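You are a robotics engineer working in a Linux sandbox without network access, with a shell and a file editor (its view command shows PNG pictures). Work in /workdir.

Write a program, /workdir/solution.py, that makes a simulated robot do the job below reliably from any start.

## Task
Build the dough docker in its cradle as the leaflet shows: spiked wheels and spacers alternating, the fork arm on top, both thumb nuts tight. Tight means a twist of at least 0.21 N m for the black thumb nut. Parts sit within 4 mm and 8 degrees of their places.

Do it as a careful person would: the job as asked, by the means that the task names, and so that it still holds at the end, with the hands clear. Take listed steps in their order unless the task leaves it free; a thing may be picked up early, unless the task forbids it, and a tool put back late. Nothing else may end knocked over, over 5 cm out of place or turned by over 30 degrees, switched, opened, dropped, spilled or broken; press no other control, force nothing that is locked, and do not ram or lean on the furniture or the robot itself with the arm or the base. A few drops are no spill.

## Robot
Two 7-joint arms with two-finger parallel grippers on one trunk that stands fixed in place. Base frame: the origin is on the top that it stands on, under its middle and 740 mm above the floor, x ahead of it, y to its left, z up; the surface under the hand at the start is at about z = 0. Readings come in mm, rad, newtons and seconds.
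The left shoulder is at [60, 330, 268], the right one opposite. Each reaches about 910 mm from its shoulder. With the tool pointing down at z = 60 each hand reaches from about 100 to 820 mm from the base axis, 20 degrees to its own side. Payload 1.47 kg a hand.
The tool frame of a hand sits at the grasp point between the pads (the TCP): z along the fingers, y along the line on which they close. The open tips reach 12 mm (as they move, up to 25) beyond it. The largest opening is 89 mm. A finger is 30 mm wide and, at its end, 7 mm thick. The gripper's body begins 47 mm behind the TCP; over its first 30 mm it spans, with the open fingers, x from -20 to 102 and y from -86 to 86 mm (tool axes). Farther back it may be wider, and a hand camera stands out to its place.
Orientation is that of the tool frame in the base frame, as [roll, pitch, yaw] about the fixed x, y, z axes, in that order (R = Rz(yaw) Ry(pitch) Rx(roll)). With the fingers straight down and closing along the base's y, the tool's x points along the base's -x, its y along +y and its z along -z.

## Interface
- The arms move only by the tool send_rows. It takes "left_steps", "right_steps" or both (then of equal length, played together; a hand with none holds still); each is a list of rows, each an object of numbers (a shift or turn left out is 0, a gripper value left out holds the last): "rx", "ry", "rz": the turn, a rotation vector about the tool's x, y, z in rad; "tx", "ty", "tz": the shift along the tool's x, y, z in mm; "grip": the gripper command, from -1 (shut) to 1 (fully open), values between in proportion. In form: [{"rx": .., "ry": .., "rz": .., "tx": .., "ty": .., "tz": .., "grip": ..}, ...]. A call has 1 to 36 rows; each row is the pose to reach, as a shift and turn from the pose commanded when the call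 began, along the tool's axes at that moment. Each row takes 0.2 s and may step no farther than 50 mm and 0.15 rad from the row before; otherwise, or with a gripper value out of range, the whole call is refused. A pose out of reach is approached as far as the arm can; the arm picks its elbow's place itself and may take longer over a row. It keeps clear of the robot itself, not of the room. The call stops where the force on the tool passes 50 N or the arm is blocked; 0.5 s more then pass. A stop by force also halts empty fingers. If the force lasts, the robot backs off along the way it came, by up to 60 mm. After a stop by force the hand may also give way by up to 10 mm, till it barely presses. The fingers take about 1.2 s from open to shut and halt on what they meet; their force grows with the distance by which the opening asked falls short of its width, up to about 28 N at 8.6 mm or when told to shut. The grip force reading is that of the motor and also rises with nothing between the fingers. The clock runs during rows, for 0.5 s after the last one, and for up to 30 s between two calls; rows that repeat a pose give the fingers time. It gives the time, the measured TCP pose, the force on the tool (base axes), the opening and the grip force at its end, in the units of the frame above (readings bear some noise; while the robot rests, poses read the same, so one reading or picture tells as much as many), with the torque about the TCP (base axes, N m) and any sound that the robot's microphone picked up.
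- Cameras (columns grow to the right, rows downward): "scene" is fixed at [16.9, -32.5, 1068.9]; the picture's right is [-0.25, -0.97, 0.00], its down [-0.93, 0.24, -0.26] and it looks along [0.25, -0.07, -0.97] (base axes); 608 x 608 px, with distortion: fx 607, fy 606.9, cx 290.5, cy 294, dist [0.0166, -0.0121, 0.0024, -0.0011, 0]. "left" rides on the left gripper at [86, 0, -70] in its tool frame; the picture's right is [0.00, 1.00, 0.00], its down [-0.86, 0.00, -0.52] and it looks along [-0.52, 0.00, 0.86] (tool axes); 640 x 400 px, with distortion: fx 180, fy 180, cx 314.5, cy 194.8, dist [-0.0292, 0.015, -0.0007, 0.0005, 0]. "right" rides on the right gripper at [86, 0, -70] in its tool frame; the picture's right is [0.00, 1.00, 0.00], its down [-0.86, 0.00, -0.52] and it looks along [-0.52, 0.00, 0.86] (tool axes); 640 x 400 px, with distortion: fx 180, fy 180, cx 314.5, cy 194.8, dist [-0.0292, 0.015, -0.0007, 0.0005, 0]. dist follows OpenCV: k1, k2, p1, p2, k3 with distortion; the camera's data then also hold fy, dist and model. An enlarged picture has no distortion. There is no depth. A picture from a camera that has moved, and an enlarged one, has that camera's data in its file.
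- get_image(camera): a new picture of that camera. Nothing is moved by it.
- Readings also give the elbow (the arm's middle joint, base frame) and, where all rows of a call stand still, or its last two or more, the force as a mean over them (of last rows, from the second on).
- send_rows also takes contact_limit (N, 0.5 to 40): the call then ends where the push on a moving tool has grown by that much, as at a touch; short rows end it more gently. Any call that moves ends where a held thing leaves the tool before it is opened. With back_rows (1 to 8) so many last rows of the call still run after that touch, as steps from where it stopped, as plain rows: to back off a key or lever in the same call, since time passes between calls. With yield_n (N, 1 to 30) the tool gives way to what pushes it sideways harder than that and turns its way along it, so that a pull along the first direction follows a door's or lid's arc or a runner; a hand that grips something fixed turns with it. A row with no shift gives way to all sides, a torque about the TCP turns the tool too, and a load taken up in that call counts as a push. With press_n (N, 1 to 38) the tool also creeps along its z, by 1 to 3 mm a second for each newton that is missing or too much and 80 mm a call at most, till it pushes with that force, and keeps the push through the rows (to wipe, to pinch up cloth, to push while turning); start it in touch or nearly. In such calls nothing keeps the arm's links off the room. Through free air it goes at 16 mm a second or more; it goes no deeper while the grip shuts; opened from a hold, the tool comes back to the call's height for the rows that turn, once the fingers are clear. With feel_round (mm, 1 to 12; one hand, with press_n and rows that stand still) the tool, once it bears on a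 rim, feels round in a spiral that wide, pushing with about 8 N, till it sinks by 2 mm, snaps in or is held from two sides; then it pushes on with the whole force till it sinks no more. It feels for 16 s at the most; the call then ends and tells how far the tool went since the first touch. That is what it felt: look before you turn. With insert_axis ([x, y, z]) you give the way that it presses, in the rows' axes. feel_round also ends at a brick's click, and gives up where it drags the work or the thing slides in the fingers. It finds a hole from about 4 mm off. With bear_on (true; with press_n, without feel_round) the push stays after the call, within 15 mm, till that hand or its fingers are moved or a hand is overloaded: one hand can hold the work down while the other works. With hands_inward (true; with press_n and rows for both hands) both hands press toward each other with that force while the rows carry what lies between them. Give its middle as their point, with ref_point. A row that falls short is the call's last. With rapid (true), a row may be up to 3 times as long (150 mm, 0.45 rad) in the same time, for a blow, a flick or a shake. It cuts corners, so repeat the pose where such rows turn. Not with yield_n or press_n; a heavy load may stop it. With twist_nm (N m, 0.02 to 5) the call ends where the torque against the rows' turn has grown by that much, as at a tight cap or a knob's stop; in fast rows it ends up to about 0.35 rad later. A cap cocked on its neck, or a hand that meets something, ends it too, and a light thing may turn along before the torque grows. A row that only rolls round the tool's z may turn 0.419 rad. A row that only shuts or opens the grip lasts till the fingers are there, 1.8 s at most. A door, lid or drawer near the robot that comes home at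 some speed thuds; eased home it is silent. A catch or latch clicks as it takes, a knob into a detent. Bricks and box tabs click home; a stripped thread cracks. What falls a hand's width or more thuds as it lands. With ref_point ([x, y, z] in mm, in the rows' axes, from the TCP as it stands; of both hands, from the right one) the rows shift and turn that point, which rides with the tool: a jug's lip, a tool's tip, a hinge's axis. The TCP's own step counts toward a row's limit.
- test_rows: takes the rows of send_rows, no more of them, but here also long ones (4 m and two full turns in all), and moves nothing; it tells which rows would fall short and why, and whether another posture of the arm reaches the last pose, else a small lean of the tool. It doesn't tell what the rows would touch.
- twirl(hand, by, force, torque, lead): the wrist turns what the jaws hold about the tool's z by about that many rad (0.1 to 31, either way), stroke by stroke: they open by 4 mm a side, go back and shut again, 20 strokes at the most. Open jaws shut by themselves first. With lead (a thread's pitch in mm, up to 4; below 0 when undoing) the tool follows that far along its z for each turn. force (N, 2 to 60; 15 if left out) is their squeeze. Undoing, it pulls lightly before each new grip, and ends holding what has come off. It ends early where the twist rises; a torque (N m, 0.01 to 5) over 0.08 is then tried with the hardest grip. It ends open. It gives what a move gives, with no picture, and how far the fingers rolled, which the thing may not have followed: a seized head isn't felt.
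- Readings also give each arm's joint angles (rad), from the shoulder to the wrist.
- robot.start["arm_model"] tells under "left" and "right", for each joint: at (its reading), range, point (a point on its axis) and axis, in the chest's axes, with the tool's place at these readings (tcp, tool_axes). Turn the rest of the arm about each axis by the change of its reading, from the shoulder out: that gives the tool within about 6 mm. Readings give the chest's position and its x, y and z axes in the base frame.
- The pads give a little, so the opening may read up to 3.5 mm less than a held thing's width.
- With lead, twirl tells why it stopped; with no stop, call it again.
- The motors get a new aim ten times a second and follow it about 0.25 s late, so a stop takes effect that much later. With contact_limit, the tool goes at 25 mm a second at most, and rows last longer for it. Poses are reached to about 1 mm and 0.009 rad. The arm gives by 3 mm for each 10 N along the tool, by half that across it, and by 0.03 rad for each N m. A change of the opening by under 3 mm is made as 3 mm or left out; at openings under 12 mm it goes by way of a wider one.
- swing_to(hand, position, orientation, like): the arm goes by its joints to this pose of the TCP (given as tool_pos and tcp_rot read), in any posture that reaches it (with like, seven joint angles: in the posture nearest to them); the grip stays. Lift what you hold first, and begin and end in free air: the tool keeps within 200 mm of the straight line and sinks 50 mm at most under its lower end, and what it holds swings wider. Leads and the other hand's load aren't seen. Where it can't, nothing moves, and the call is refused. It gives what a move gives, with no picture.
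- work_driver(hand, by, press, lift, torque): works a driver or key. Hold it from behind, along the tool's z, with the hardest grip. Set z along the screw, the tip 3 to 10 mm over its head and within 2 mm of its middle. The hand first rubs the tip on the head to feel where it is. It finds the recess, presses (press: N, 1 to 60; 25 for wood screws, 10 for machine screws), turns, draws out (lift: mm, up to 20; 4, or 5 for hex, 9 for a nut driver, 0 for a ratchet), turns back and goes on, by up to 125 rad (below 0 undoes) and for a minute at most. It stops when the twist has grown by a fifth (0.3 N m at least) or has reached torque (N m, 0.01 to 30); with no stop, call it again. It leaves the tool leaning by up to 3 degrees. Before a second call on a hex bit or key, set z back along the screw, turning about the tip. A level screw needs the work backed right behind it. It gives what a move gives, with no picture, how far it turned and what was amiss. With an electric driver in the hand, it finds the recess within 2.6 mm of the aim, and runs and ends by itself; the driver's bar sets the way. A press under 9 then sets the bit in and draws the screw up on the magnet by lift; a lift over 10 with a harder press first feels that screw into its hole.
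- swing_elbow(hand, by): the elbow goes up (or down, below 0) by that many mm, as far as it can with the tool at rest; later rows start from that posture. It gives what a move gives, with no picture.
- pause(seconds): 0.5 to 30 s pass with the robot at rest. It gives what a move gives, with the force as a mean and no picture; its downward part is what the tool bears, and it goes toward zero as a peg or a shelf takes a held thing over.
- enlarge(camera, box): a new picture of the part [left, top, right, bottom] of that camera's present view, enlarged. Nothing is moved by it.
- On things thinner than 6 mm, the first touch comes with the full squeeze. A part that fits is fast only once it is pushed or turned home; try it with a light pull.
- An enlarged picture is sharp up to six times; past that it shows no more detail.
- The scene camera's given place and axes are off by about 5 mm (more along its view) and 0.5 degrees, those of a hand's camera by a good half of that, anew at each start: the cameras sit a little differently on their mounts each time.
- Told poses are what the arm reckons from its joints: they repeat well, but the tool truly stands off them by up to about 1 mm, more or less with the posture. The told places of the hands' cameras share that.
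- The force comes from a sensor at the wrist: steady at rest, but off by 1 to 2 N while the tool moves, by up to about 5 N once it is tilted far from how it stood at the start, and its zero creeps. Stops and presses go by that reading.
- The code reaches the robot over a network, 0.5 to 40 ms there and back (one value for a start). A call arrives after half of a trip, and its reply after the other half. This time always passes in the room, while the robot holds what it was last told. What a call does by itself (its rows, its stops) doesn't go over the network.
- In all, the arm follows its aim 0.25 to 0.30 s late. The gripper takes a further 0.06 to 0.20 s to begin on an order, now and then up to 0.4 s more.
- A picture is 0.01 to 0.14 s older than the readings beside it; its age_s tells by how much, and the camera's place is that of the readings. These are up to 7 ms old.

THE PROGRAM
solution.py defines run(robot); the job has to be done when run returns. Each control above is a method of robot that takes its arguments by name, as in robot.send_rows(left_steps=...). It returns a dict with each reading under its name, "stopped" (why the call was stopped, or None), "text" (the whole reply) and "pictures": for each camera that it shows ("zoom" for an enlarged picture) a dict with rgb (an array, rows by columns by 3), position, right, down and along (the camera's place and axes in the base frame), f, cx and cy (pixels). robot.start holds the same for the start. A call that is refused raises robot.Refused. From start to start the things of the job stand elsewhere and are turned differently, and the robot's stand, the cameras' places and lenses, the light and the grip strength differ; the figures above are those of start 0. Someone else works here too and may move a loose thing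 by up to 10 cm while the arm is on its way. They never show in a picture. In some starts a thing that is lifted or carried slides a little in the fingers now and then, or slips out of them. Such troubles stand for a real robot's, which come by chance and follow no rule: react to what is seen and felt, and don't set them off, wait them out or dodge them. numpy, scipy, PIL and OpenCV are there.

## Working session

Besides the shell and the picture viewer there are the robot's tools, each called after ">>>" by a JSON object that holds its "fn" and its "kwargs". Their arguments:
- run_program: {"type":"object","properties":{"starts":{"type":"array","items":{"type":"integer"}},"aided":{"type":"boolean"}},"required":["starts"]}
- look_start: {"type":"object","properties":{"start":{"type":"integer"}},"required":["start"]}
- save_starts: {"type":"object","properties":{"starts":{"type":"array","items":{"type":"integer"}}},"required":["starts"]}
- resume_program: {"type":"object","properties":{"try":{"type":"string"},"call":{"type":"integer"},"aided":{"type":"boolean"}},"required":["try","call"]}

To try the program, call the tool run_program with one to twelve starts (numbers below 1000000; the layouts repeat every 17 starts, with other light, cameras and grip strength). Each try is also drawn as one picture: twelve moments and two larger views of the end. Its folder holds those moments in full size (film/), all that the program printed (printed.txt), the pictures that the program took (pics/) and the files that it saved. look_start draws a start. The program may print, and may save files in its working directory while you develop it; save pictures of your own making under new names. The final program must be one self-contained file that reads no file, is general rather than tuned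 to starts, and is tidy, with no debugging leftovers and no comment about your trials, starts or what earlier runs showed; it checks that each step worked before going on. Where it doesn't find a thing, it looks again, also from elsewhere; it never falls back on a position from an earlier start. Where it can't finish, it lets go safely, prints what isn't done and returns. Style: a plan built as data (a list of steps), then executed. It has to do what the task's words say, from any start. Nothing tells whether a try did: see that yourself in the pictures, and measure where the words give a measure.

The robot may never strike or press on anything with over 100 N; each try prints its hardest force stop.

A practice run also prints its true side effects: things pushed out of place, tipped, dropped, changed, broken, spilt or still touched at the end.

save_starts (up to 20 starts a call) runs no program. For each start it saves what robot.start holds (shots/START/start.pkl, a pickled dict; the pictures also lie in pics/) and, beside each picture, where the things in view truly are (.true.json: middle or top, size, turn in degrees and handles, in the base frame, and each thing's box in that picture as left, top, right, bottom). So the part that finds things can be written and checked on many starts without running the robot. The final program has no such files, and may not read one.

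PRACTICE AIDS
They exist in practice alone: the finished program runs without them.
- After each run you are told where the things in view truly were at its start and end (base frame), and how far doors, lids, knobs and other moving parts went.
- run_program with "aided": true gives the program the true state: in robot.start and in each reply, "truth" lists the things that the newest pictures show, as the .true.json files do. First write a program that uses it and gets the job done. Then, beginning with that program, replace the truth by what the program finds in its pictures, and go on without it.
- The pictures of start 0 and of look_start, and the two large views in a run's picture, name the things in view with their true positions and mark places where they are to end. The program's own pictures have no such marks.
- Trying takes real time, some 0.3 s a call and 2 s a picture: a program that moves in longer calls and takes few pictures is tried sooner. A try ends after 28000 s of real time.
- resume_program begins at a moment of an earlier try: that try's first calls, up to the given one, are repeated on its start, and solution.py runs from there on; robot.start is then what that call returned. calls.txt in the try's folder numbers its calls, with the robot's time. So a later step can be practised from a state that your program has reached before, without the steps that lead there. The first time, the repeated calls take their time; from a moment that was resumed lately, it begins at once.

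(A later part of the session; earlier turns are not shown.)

View /workdir/v/all0.png

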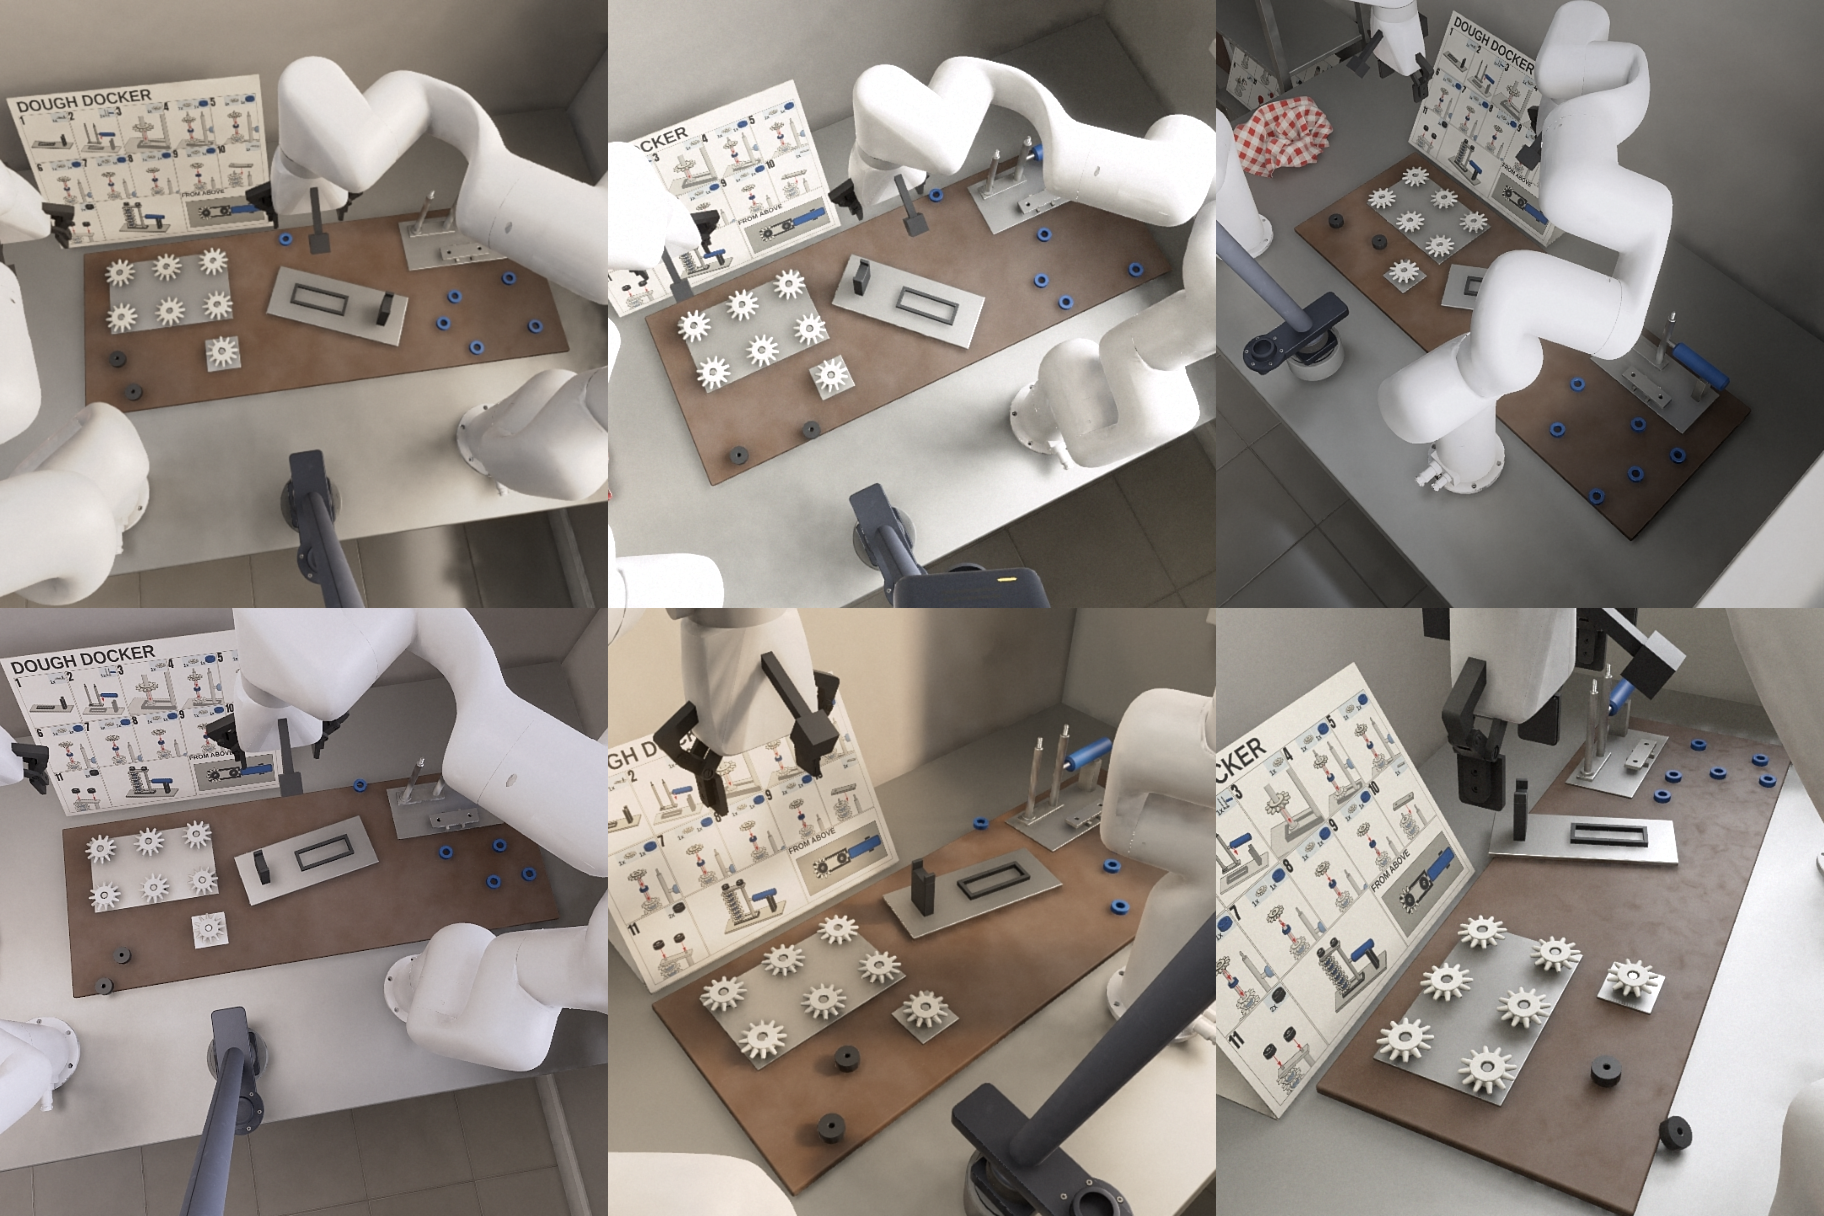

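View /workdir/v/all1.png

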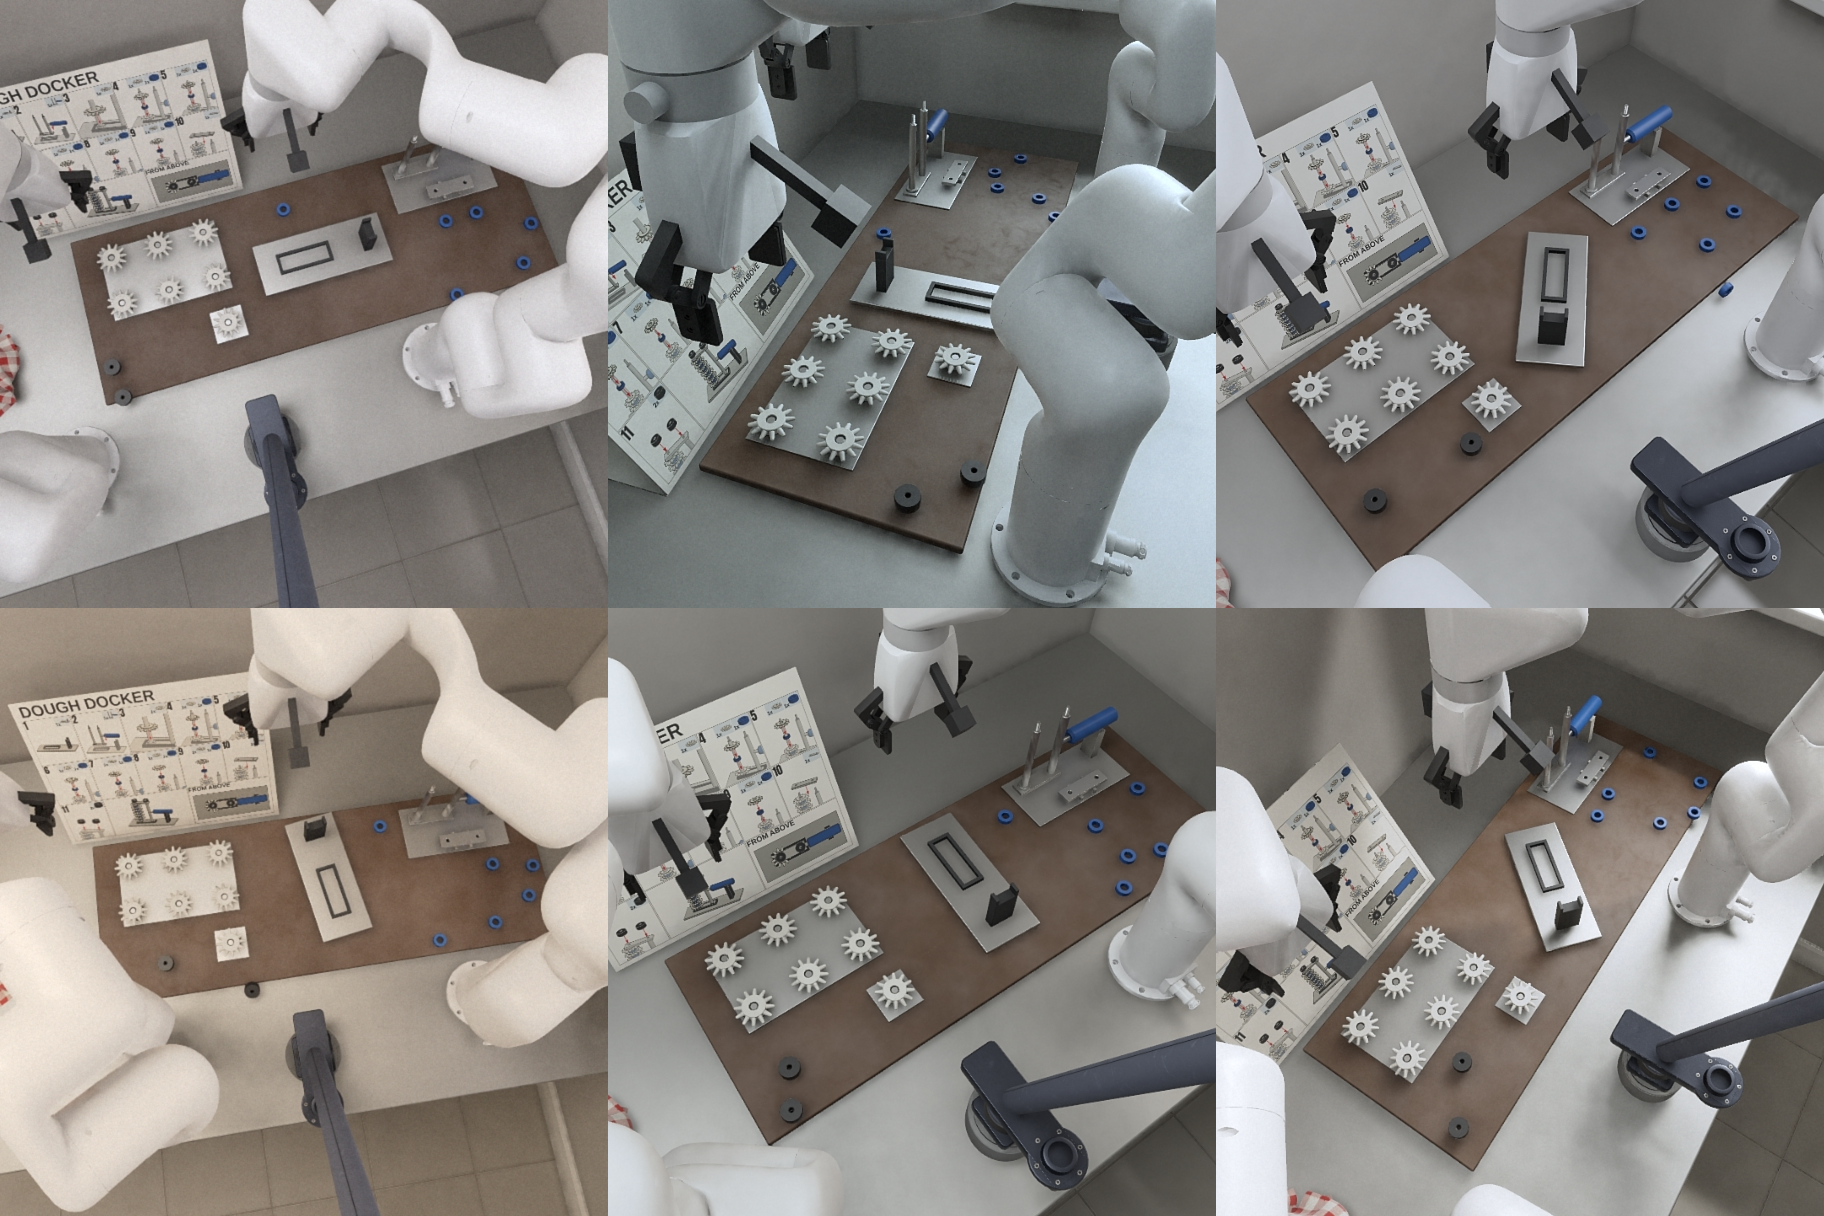

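View /workdir/v/all2.png

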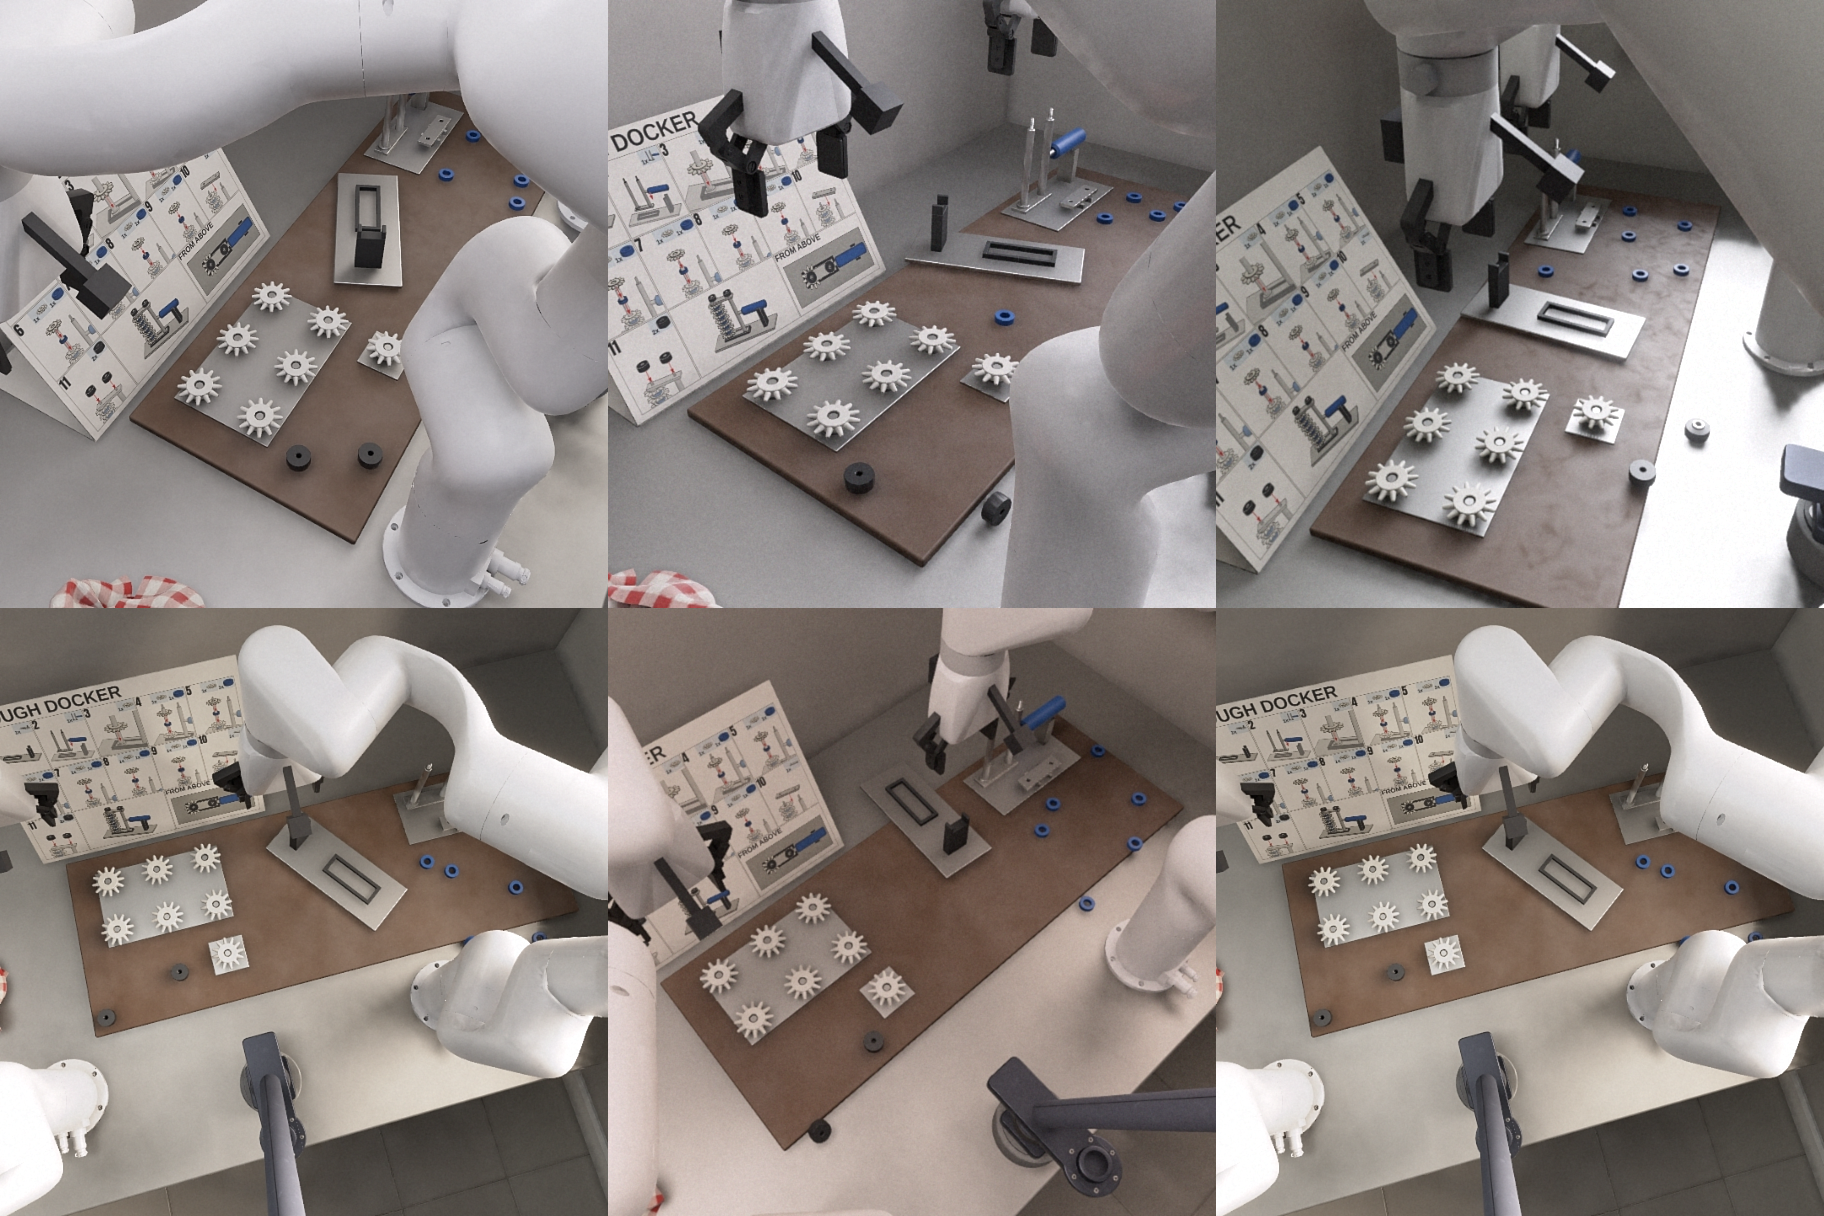

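```bash
cd /workdir; cat > solution.py <<'E'
import numpy as np, pickle
def run(robot):
    print([m for m in dir(robot) if not m.startswith('_')])
    for box in ([0,60,290,260],[20,100,130,210],[90,95,200,205],[170,85,280,195],[100,180,200,250],[180,170,280,240],[30,170,130,260],[260,250,420,360],[390,180,520,280],[90,330,170,410],[190,320,260,390],[420,270,490,340]):
        r=robot.enlarge(camera='scene',box=box)
        z=r['pictures']['zoom']
        print({k:(v if k!='rgb' else v.shape) for k,v in z.items()}, r['t'] if 't' in r else None)
    print(r.keys()); print(r['text'])
    r=robot.enlarge(camera='left',box=[200,100,400,225]); z=r['pictures']['zoom']
    print({k:(v if k!='rgb' else v.shape) for k,v in z.items()})
    r=robot.enlarge(camera='left',box=[200,100,300,200]); z=r['pictures']['zoom']
    print({k:(v if k!='rgb' else v.shape) for k,v in z.items()})
    r=robot.get_image(camera='left'); print(r.keys()); print(r['text'])
    r=robot.send_rows(left_steps=[{'tz':-10}]); print(r.keys()); print(r['text']); print(r['pictures'].keys())
    r=robot.test_rows(left_steps=[{'tz':-10},{'tx':-800}]); print(r)
    r=robot.pause(seconds=0.5); print(r)
E
```

```text
(no output)
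```

>>> {"fn": "run_program", "kwargs": {"starts": [2], "aided": true}}

```text
start 2: the program ran to its end; ended at 2 s after 18 calls; force stops 0; side effects: none; picture: runs/003_start2/film.png
truly, at the start (base frame, mm): docker cradle middle [338.0, -102.0, 56.0], turned -113.0 degrees; docker frame middle [470.0, -365.0, 95.0], turned -90.0 degrees; spiked wheel middle [455.0, 120.0, 31.0], turned -90.0 degrees; spacer middle [488.0, -24.0, 19.0], turned 39.0 degrees; spiked wheel middle [455.0, 208.0, 31.0], turned -90.0 degrees; spacer middle [347.0, -434.0, 19.0], turned 180.0 degrees; spiked wheel middle [455.0, 296.0, 31.0], turned -90.0 degrees; spacer middle [325.0, -323.0, 19.0], turned -31.0 degrees; spiked wheel middle [365.0, 120.0, 31.0], turned -90.0 degrees; spacer middle [222.0, -339.0, 19.0], turned 160.0 degrees; spiked wheel middle [365.0, 208.0, 31.0], turned -90.0 degrees; spacer middle [247.0, -456.0, 19.0], turned -166.0 degrees; spiked wheel middle [365.0, 296.0, 31.0], turned -90.0 degrees; spacer middle [276.0, -290.0, 19.0], turned 78.0 degrees; spiked wheel middle [275.0, 120.0, 31.0], turned -90.0 degrees; fork arm middle [411.0, -360.0, 29.0], turned -90.0 degrees
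truly, at the end (base frame, mm): docker cradle middle [338.0, -102.0, 56.0], turned -113.0 degrees; docker frame middle [470.0, -365.0, 95.0], turned -90.0 degrees; spiked wheel middle [455.0, 120.0, 31.0], turned -90.0 degrees; spacer middle [488.0, -24.0, 19.0], turned 39.0 degrees; spiked wheel middle [455.0, 208.0, 31.0], turned -90.0 degrees; spacer middle [347.0, -434.0, 19.0], turned 180.0 degrees; spiked wheel middle [455.0, 296.0, 31.0], turned -90.0 degrees; spacer middle [325.0, -323.0, 19.0], turned -31.0 degrees; spiked wheel middle [365.0, 120.0, 31.0], turned -90.0 degrees; spacer middle [222.0, -339.0, 19.0], turned 160.0 degrees; spiked wheel middle [365.0, 208.0, 31.0], turned -90.0 degrees; spacer middle [247.0, -456.0, 19.0], turned -166.0 degrees; spiked wheel middle [365.0, 296.0, 31.0], turned -90.0 degrees; spacer middle [276.0, -290.0, 19.0], turned 78.0 degrees; spiked wheel middle [275.0, 120.0, 31.0], turned -90.0 degrees; fork arm middle [411.0, -360.0, 29.0], turned -90.0 degrees
 -0.01, 0.0], 'right_grip_width': 88.8, 'right_grasp_force': 0.1, 'right_joint angles': [0.639, -0.148, 0.07, 2.005, 0.01, 1.285, -2.438], 'right_elbow': [64.9, -322.0, 566.0], 'chest position': [-0.2, 0.1, 268.1], 'chest axes': [[1.0, 0.0, 0.0], [0.0, 1.0, 0.0], [0.0, 0.0, 1.0]], 'truth': [{'name': 'docker cradle', 'centre': [338.0, -102.0, 56.0], 'size': [250.0, 100.0, 83.0], 'yaw': -113.0, 'tilt': 0, 'foot_top_z': [14.0, 97.0]}, {'name': 'docker frame', 'centre': [470.0, -365.0, 95.0], 'size': [200.0, 27.0, 155.0], 'yaw': -90.0, 'tilt': 0, 'foot_top_z': [18.0, 173.0]}, {'name': 'spiked wheel', 'centre': [455.0, 120.0, 31.0], 'size': [56.0, 56.0, 10.0], 'yaw': -90.0, 'tilt': 0, 'foot_top_z': [26.0, 36.0]}, {'name': 'spacer', 'centre': [488.0, -24.0, 19.0], 'size':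 [25.0, 25.0, 9.0], 'yaw': 39.0, 'tilt': 0, 'foot_top_z': [14.0, 23.0]}, {'name': 'spiked wheel', 'centre': [455.0, 208.0, 31.0], 'size': [56.0, 56.0, 10.0], 'yaw': -90.0, 'tilt': 0, 'foot_top_z': [26.0, 36.0]}, {'name': 'spacer', 'centre': [347.0, -434.0, 19.0], 'size': [25.0, 25.0, 9.0], 'yaw': 180.0, 'tilt': 0, 'foot_top_z': [14.0, 23.0]}, {'name': 'spiked wheel', 'centre': [455.0, 296.0, 31.0], 'size': [56.0, 56.0, 10.0], 'yaw': -90.0, 'tilt': 0, 'foot_top_z': [26.0, 36.0]}, {'name': 'spacer', 'centre': [325.0, -323.0, 19.0], 'size': [25.0, 25.0, 9.0], 'yaw': -31.0, 'tilt': 0, 'foot_top_z': [14.0, 23.0]}, {'name': 'spiked wheel', 'centre': [365.0, 120.0, 31.0], 'size': [56.0, 56.0, 10.0], 'yaw': -90.0, 'tilt': 0, 'foot_top_z': [26.0, 36.0]}, {'name': 'spacer', 'centre': [222.0, -339.0, 19.0], 'size': [25.0, 25.0, 9.0], 'yaw': 160.0, 'tilt': 0, 'foot_top_z': [14.0, 23.0]}, {'name': 'spiked wheel', 'centre': [365.0, 208.0, 31.0], 'size': [56.0, 56.0, 10.0], 'yaw': -90.0, 'tilt': 0, 'foot_top_z': [26.0, 36.0]}, {'name': 'spacer', 'centre': [247.0, -456.0, 19.0], 'size': [25.0, 25.0, 9.0], 'yaw': -166.0, 'tilt': 0, 'foot_top_z': [14.0, 23.0]}, {'name': 'spiked wheel', 'centre': [365.0, 296.0, 31.0], 'size': [56.0, 56.0, 10.0], 'yaw': -90.0, 'tilt': 0, 'foot_top_z': [26.0, 36.0]}, {'name': 'spacer', 'centre': [276.0, -290.0, 19.0], 'size': [25.0, 25.0, 9.0], 'yaw': 78.0, 'tilt': 0, 'foot_top_z': [14.0, 23.0]}, {'name': 'spiked wheel', 'centre': [275.0, 120.0, 31.0], 'size': [56.0, 56.0, 10.0], 'yaw': -90.0, 'tilt': 0, 'foot_top_z': [26.0, 36.0]}, {'name': 'fork arm', 'centre': [411.0, -360.0, 29.0], 'size': [90.0, 26.0, 6.0], 'yaw': -90.0, 'tilt': 0, 'foot_top_z': [26.0, 32.0]}], 'pictures': {}}
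```

```bash
cd /workdir; ls runs/003_start2 runs/003_start2/*/; cut -c1-900 runs/003_start2/printed.txt; cat runs/003_start2/calls.txt
```

```text
runs/003_start2:
calls.txt
film
film.png
pics
printed.txt
solution.py

runs/003_start2/film/:
00_0s.png
01_0s.png
02_0s.png
03_0s.png
04_0s.png
05_0s.png
06_2s.png
07_2s.png
08_2s.png
09_2s.png
10_2s.png
11_2s.png

runs/003_start2/pics/:
000_left.json
000_left.png
000_right.json
000_right.png
000_scene.json
000_scene.png
001_zoom.json
001_zoom.png
002_zoom.json
002_zoom.png
003_zoom.json
003_zoom.png
004_zoom.json
004_zoom.png
005_zoom.json
005_zoom.png
006_zoom.json
006_zoom.png
007_zoom.json
007_zoom.png
008_zoom.json
008_zoom.png
009_zoom.json
009_zoom.png
010_zoom.json
010_zoom.png
011_zoom.json
011_zoom.png
012_zoom.json
012_zoom.png
013_zoom.json
013_zoom.png
014_zoom.json
014_zoom.png
015_left.json
015_left.png
['Refused', 'start']
{'position': array([ -37.6,   36.3, 1065.7]), 'right': array([-0.1489, -0.9889,  0.    ]), 'down': array([-0.9202,  0.1385, -0.3661]), 'along': array([ 0.362 , -0.0545, -0.9306]), 'f': 1258.3, 'cx': 608.8, 'cy': 586.1, 'age_s': 0.117, 'rgb': (608, 608, 3)} None
{'position': array([ -37.6,   36.3, 1065.7]), 'right': array([-0.1489, -0.9889,  0.    ]), 'down': array([-0.9202,  0.1385, -0.3661]), 'along': array([ 0.362 , -0.0545, -0.9306]), 'f': 3307.4, 'cx': 1492.4, 'cy': 1072.9, 'age_s': 0.07, 'rgb': (608, 608, 3)} None
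{'position': array([ -37.6,   36.3, 1065.7]), 'right': array([-0.1489, -0.9889,  0.    ]), 'down': array([-0.9202,  0.1385, -0.3661]), 'along': array([ 0.362 , -0.0545, -0.9306]), 'f': 3302.3, 'cx': 1105.9, 'cy': 1099.6, 'age_s': 0.08, 'rgb': (608, 608, 3)} None
{'position': array([ -37.6,   36.3, 1065.7]), 'right': array([-0.1489, -0.9889,  0.    ]), 'down': array([-0.9202,  0.1385, -0.3661]), 'along': array([ 0.362 , -0.0545, -0.9306]), 'f': 3302.3, 'cx': 665.1, 'cy': 1154.9, 'age_s': 0.1, 'rgb': (608, 608, 3)} None
{'position': array([ -37.6,   36.3, 1065.7]), 'right': array([-0.1489, -0.9889,  0.    ]), 'down': array([-0.9202,  0.1385, -0.3661]), 'along': array([ 0.362 , -0.0545, -0.9306]), 'f': 3648.5, 'cx': 1159.9, 'cy': 786.2, 'age_s': 0.11, 'rgb': (608, 608, 3)} None
{'position': array([ -37.6,   36.3, 1065.7]), 'right': array([-0.1489, -0.9889,  0.    ]), 'down': array([-0.9202,  0.1385, -0.3661]), 'along': array([ 0.362 , -0.0545, -0.9306]), 'f': 3636.2, 'cx': 671.4, 'cy': 845.8, 'age_s': 0.12, 'rgb': (608, 608, 3)} None
{'position': array([ -37.6,   36.3, 1065.7]), 'right': array([-0.1489, -0.9889,  0.    ]), 'down': array([-0.9202,  0.1385, -0.3661]), 'along': array([ 0.362 , -0.0545, -0.9306]), 'f': 3660.8, 'cx': 1589.3, 'cy': 787.9, 'age_s': 0.073, 'rgb': (608, 608, 3)} None
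{'position': array([ -37.6,   36.3, 1065.7]), 'right': array([-0.1489, -0.9889,  0.    ]), 'down': array([-0.9202,  0.1385, -0.3661]), 'along': array([ 0.362 , -0.0545, -0.9306]), 'f': 2271.7, 'cx': 115.7, 'cy': 262.3, 'age_s': 0.083, 'rgb': (608, 608, 3)} None
{'position': array([ -37.6,   36.3, 1065.7]), 'right': array([-0.1489, -0.9889,  0.    ]), 'down': array([-0.9202,  0.1385, -0.3661]), 'along': array([ 0.362 , -0.0545, -0.9306]), 'f': 2799.0, 'cx': -466.2, 'cy': 604.1, 'age_s': 0.113, 'rgb': (608, 608, 3)} None
{'position': array([ -37.6,   36.3, 1065.7]), 'right': array([-0.1489, -0.9889,  0.    ]), 'down': array([-0.9202,  0.1385, -0.3661]), 'along': array([ 0.362 , -0.0545, -0.9306]), 'f': 4548.1, 'cx': 1521.2, 'cy': -271.8, 'age_s': 0.056, 'rgb': (608, 608, 3)} None
{'position': array([ -37.6,   36.3, 1065.7]), 'right': array([-0.1489, -0.9889,  0.    ]), 'down': array([-0.9202,  0.1385, -0.3661]), 'along': array([ 0.362 , -0.0545, -0.9306]), 'f': 5193.9, 'cx': 872.1, 'cy': -225.1, 'age_s': 0.066, 'rgb': (608, 608, 3)} None
{'position': array([ -37.6,   36.3, 1065.7]), 'right': array([-0.1489, -0.9889,  0.    ]), 'down': array([-0.9202,  0.1385, -0.3661]), 'along': array([ 0.362 , -0.0545, -0.9306]), 'f': 5187.7, 'cx': -1122.9, 'cy': 209.7, 'age_s': 0.086, 'rgb': (608, 608, 3)} None
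dict_keys(['stopped', 'text', '8.68 times; it has an f, cx and cy of its own', 'truth', 'pictures'])
8.68 times; it has an f, cx and cy of its own
{'position': array([321.7, 362.2, 350.7]), 'right': array([-1.e-03,  1.e+00,  7.e-04]), 'down': array([8.564e-01, 6.000e-04, 5.165e-01]), 'along': array([ 0.5165,  0.0011, -0.8564]), 'f': 564.3, 'cx': 366.6, 'cy': 300.9, 'age_s': 0.033, 'rgb': (397, 640, 3)}
{'position': array([321.7, 362.2, 350.7]), 'right': array([-1.e-03,  1.e+00,  7.e-04]), 'down': array([8.564e-01, 6.000e-04, 5.165e-01]), 'along': array([ 0.5165,  0.0011, -0.8564]), 'f': 705.0, 'cx': 575.7, 'cy': 375.9, 'age_s': 0.043, 'rgb': (397, 640, 3)}
dict_keys(['stopped', 'text', 'taken', 'truth', 'pictures'])
taken
dict_keys(['stopped', 'text', 't', 'left_tool_pos', 'left_tcp_rot', 'left_wrist_force', 'left_moment', 'left_grip_width', 'left_grasp_force', 'left_joint angles', 'left_elbow', 'right_tool_pos', 'right_tcp_rot', 'right_wrist_force', 'right_moment', 'right_grip_width', 'right_grasp_force', 'right_joint angles', 'right_elbow', "left joints allow a turn about the tool's z of", 'chest position', 'chest axes', 'truth', 'pictures'])
t: 1.0
left_tool_pos: [407.3, 361.5, 290.4]
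left_tcp_rot: [-3.141, 0.0, -3.141]
left_wrist_force: [0.3, 0.5, 0.2]
left_moment: [-0.07, 0.05, 0.0]
left_grip_width: 88.8
left_grasp_force: 0.1
left_joint angles: [-0.644, -0.499, 0.45, 2.281, 0.216, 1.323, 2.845]
left_elbow: [-5.0, 252.0, 548.2]
right_tool_pos: [389.1, -45.6, 296.0]
right_tcp_rot: [-3.139, 0.0, -3.141]
right_wrist_force: [0.0, 0.0, 0.1]
right_moment: [0.0, 0.0, 0.0]
right_grip_width: 88.8
right_grasp_force: 0.2
right_joint angles: [0.639, -0.148, 0.07, 2.005, 0.01, 1.285, -2.438]
right_elbow: [64.9, -322.0, 566.0]
left joints allow a turn about the tool's z of: [6.283, -1.222]
chest position: [-0.2, 0.1, 268.1]
chest axes: [[1.0, 0.0, 0.0], [0.0, 1.0, 0.0], [0.0, 0.0, 1.0]]
dict_keys([])
{'stopped': None, 'text': 'left hand would fall short: row 2 (row 2: the arm is stretched; short by 487.0 mm and 0.0 rad; no clear posture reaches the last pose from here)', 'left hand would fall short': 'row 2 (row 2: the arm is stretched; short by 487.0 mm and 0.0 rad; no clear posture reaches the last pose from here)', 'truth': [{'name': 'docker cradle', 'centre': [338.0, -102.0, 56.0], 'size': [250.0, 100.0, 83.0], 'yaw': -113.0, 'tilt': 0, 'foot_top_z': [14.0, 97.0]}, {'name': 'docker frame', 'centre': [470.0, -365.0, 95.0], 'size': [200.0, 27.0, 155.0], 'yaw': -90.0, 'tilt': 0, 'foot_top_z': [18.0, 173.0]}, {'name': 'spiked wheel', 'centre': [455.0, 120.0, 31.0], 'size': [56.0, 56.0, 10.0], 'yaw': -90.0, 'tilt': 0, 'foot_top_z': [26.0, 36.0]}, {'name': 'spacer', 'centre': [488.0, -24.0, 19.0], 'size': [25.0, 25.0, 9.0], 'yaw': 39.0, 'tilt': 0, 'foot_top_z': [14.0, 23.0]}, {'name': 
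{'stopped': None, 'text': 't: 2.0\nleft_tool_pos: [407.4, 361.4, 290.3]\nleft_tcp_rot: [-3.141, -0.002, -3.141]\nleft_wrist_force: [0.3, 0.5, 0.1]\nleft_mean force: [0.21, 0.56, 0.14]\nleft_moment: [-0.08, 0.04, 0.0]\nleft_grip_width: 88.8\nleft_grasp_force: 0.1\nleft_joint angles: [-0.644, -0.497, 0.45, 2.279, 0.216, 1.323, 2.845]\nleft_elbow: [-4.9, 252.9, 548.0]\nright_tool_pos: [389.1, -45.6, 296.0]\nright_tcp_rot: [-3.139, 0.0, -3.141]\nright_wrist_force: [0.0, -0.1, 0.1]\nright_mean force: [-0.01, -0.01, 0.02]\nright_moment: [0.01, -0.01, 0.0]\nright_grip_width: 88.8\nright_grasp_force: 0.1\nright_joint angles: [0.639, -0.148, 0.07, 2.005, 0.01, 1.285, -2.438]\nright_elbow: [64.9, -322.0, 566.0]\nchest position: [-0.2, 0.1, 268.1]\nchest axes: [[1.0, 0.0, 0.0], [0.0, 1.0, 0.0], [0.0, 0.0, 1.0]]', 't': 2.0, 'left_tool_pos': [407.4, 361.4, 290.3], 'left_tcp_rot': [-3.141, -0.002, -3.
1 0.0 s enlarge
2 0.1 s enlarge
3 0.1 s enlarge
4 0.1 s enlarge
5 0.1 s enlarge
6 0.1 s enlarge
7 0.1 s enlarge
8 0.1 s enlarge
9 0.2 s enlarge
10 0.2 s enlarge
11 0.2 s enlarge
12 0.2 s enlarge
13 0.2 s enlarge
14 0.2 s enlarge
15 0.2 s get_image
16 1.0 s send_rows
17 1.0 s test_rows
18 2.0 s pause
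```

View /workdir/runs/003_start2/film.png

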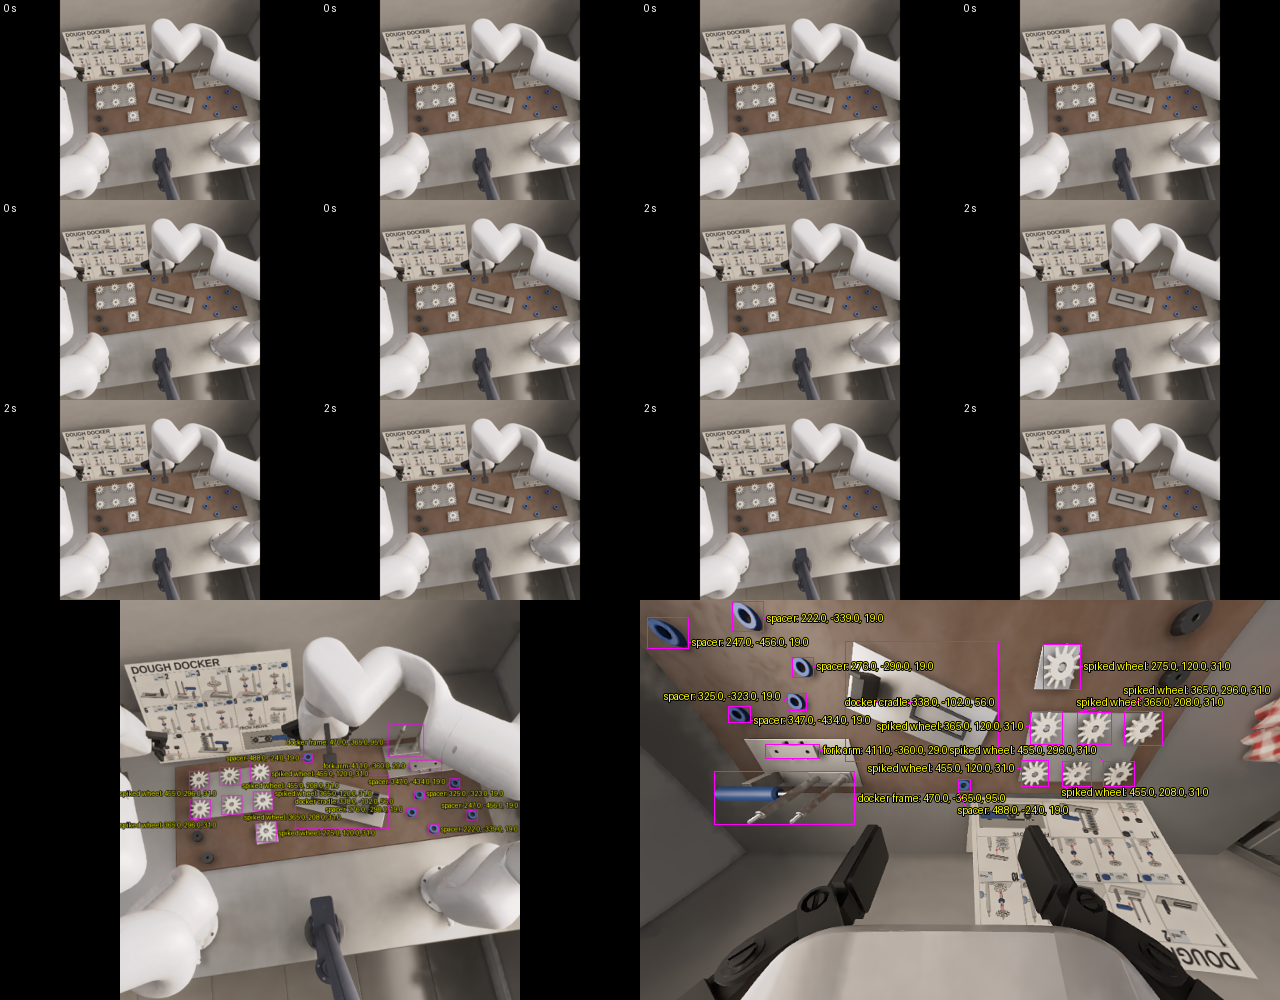

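```bash
cd /workdir; cat > mont.py <<'E'
import sys
from PIL import Image
def mont(files,out,cols=3,scale=1.0):
    ims=[Image.open(f).convert('RGB') for f in files]
    if scale!=1: ims=[i.resize((int(i.width*scale),int(i.height*scale)),Image.LANCZOS) for i in ims]
    w=max(i.width for i in ims);h=max(i.height for i in ims)
    rows=(len(ims)+cols-1)//cols
    M=Image.new('RGB',(w*min(cols,len(ims)),h*rows))
    for k,i in enumerate(ims): M.paste(i,((k%cols)*w,(k//cols)*h))
    M.save(out)
if __name__=='__main__':
    mont(sys.argv[4:],sys.argv[1],int(sys.argv[2]),float(sys.argv[3]))
E
p=runs/003_start2/pics; python3 mont.py v/a.png 3 1 $p/00{2,3,4,7,5,6}_zoom.png;  python3 mont.py v/b.png 3 1 $p/0{01,08,09,10,11,12}_zoom.png
```

```text
(no output)
```

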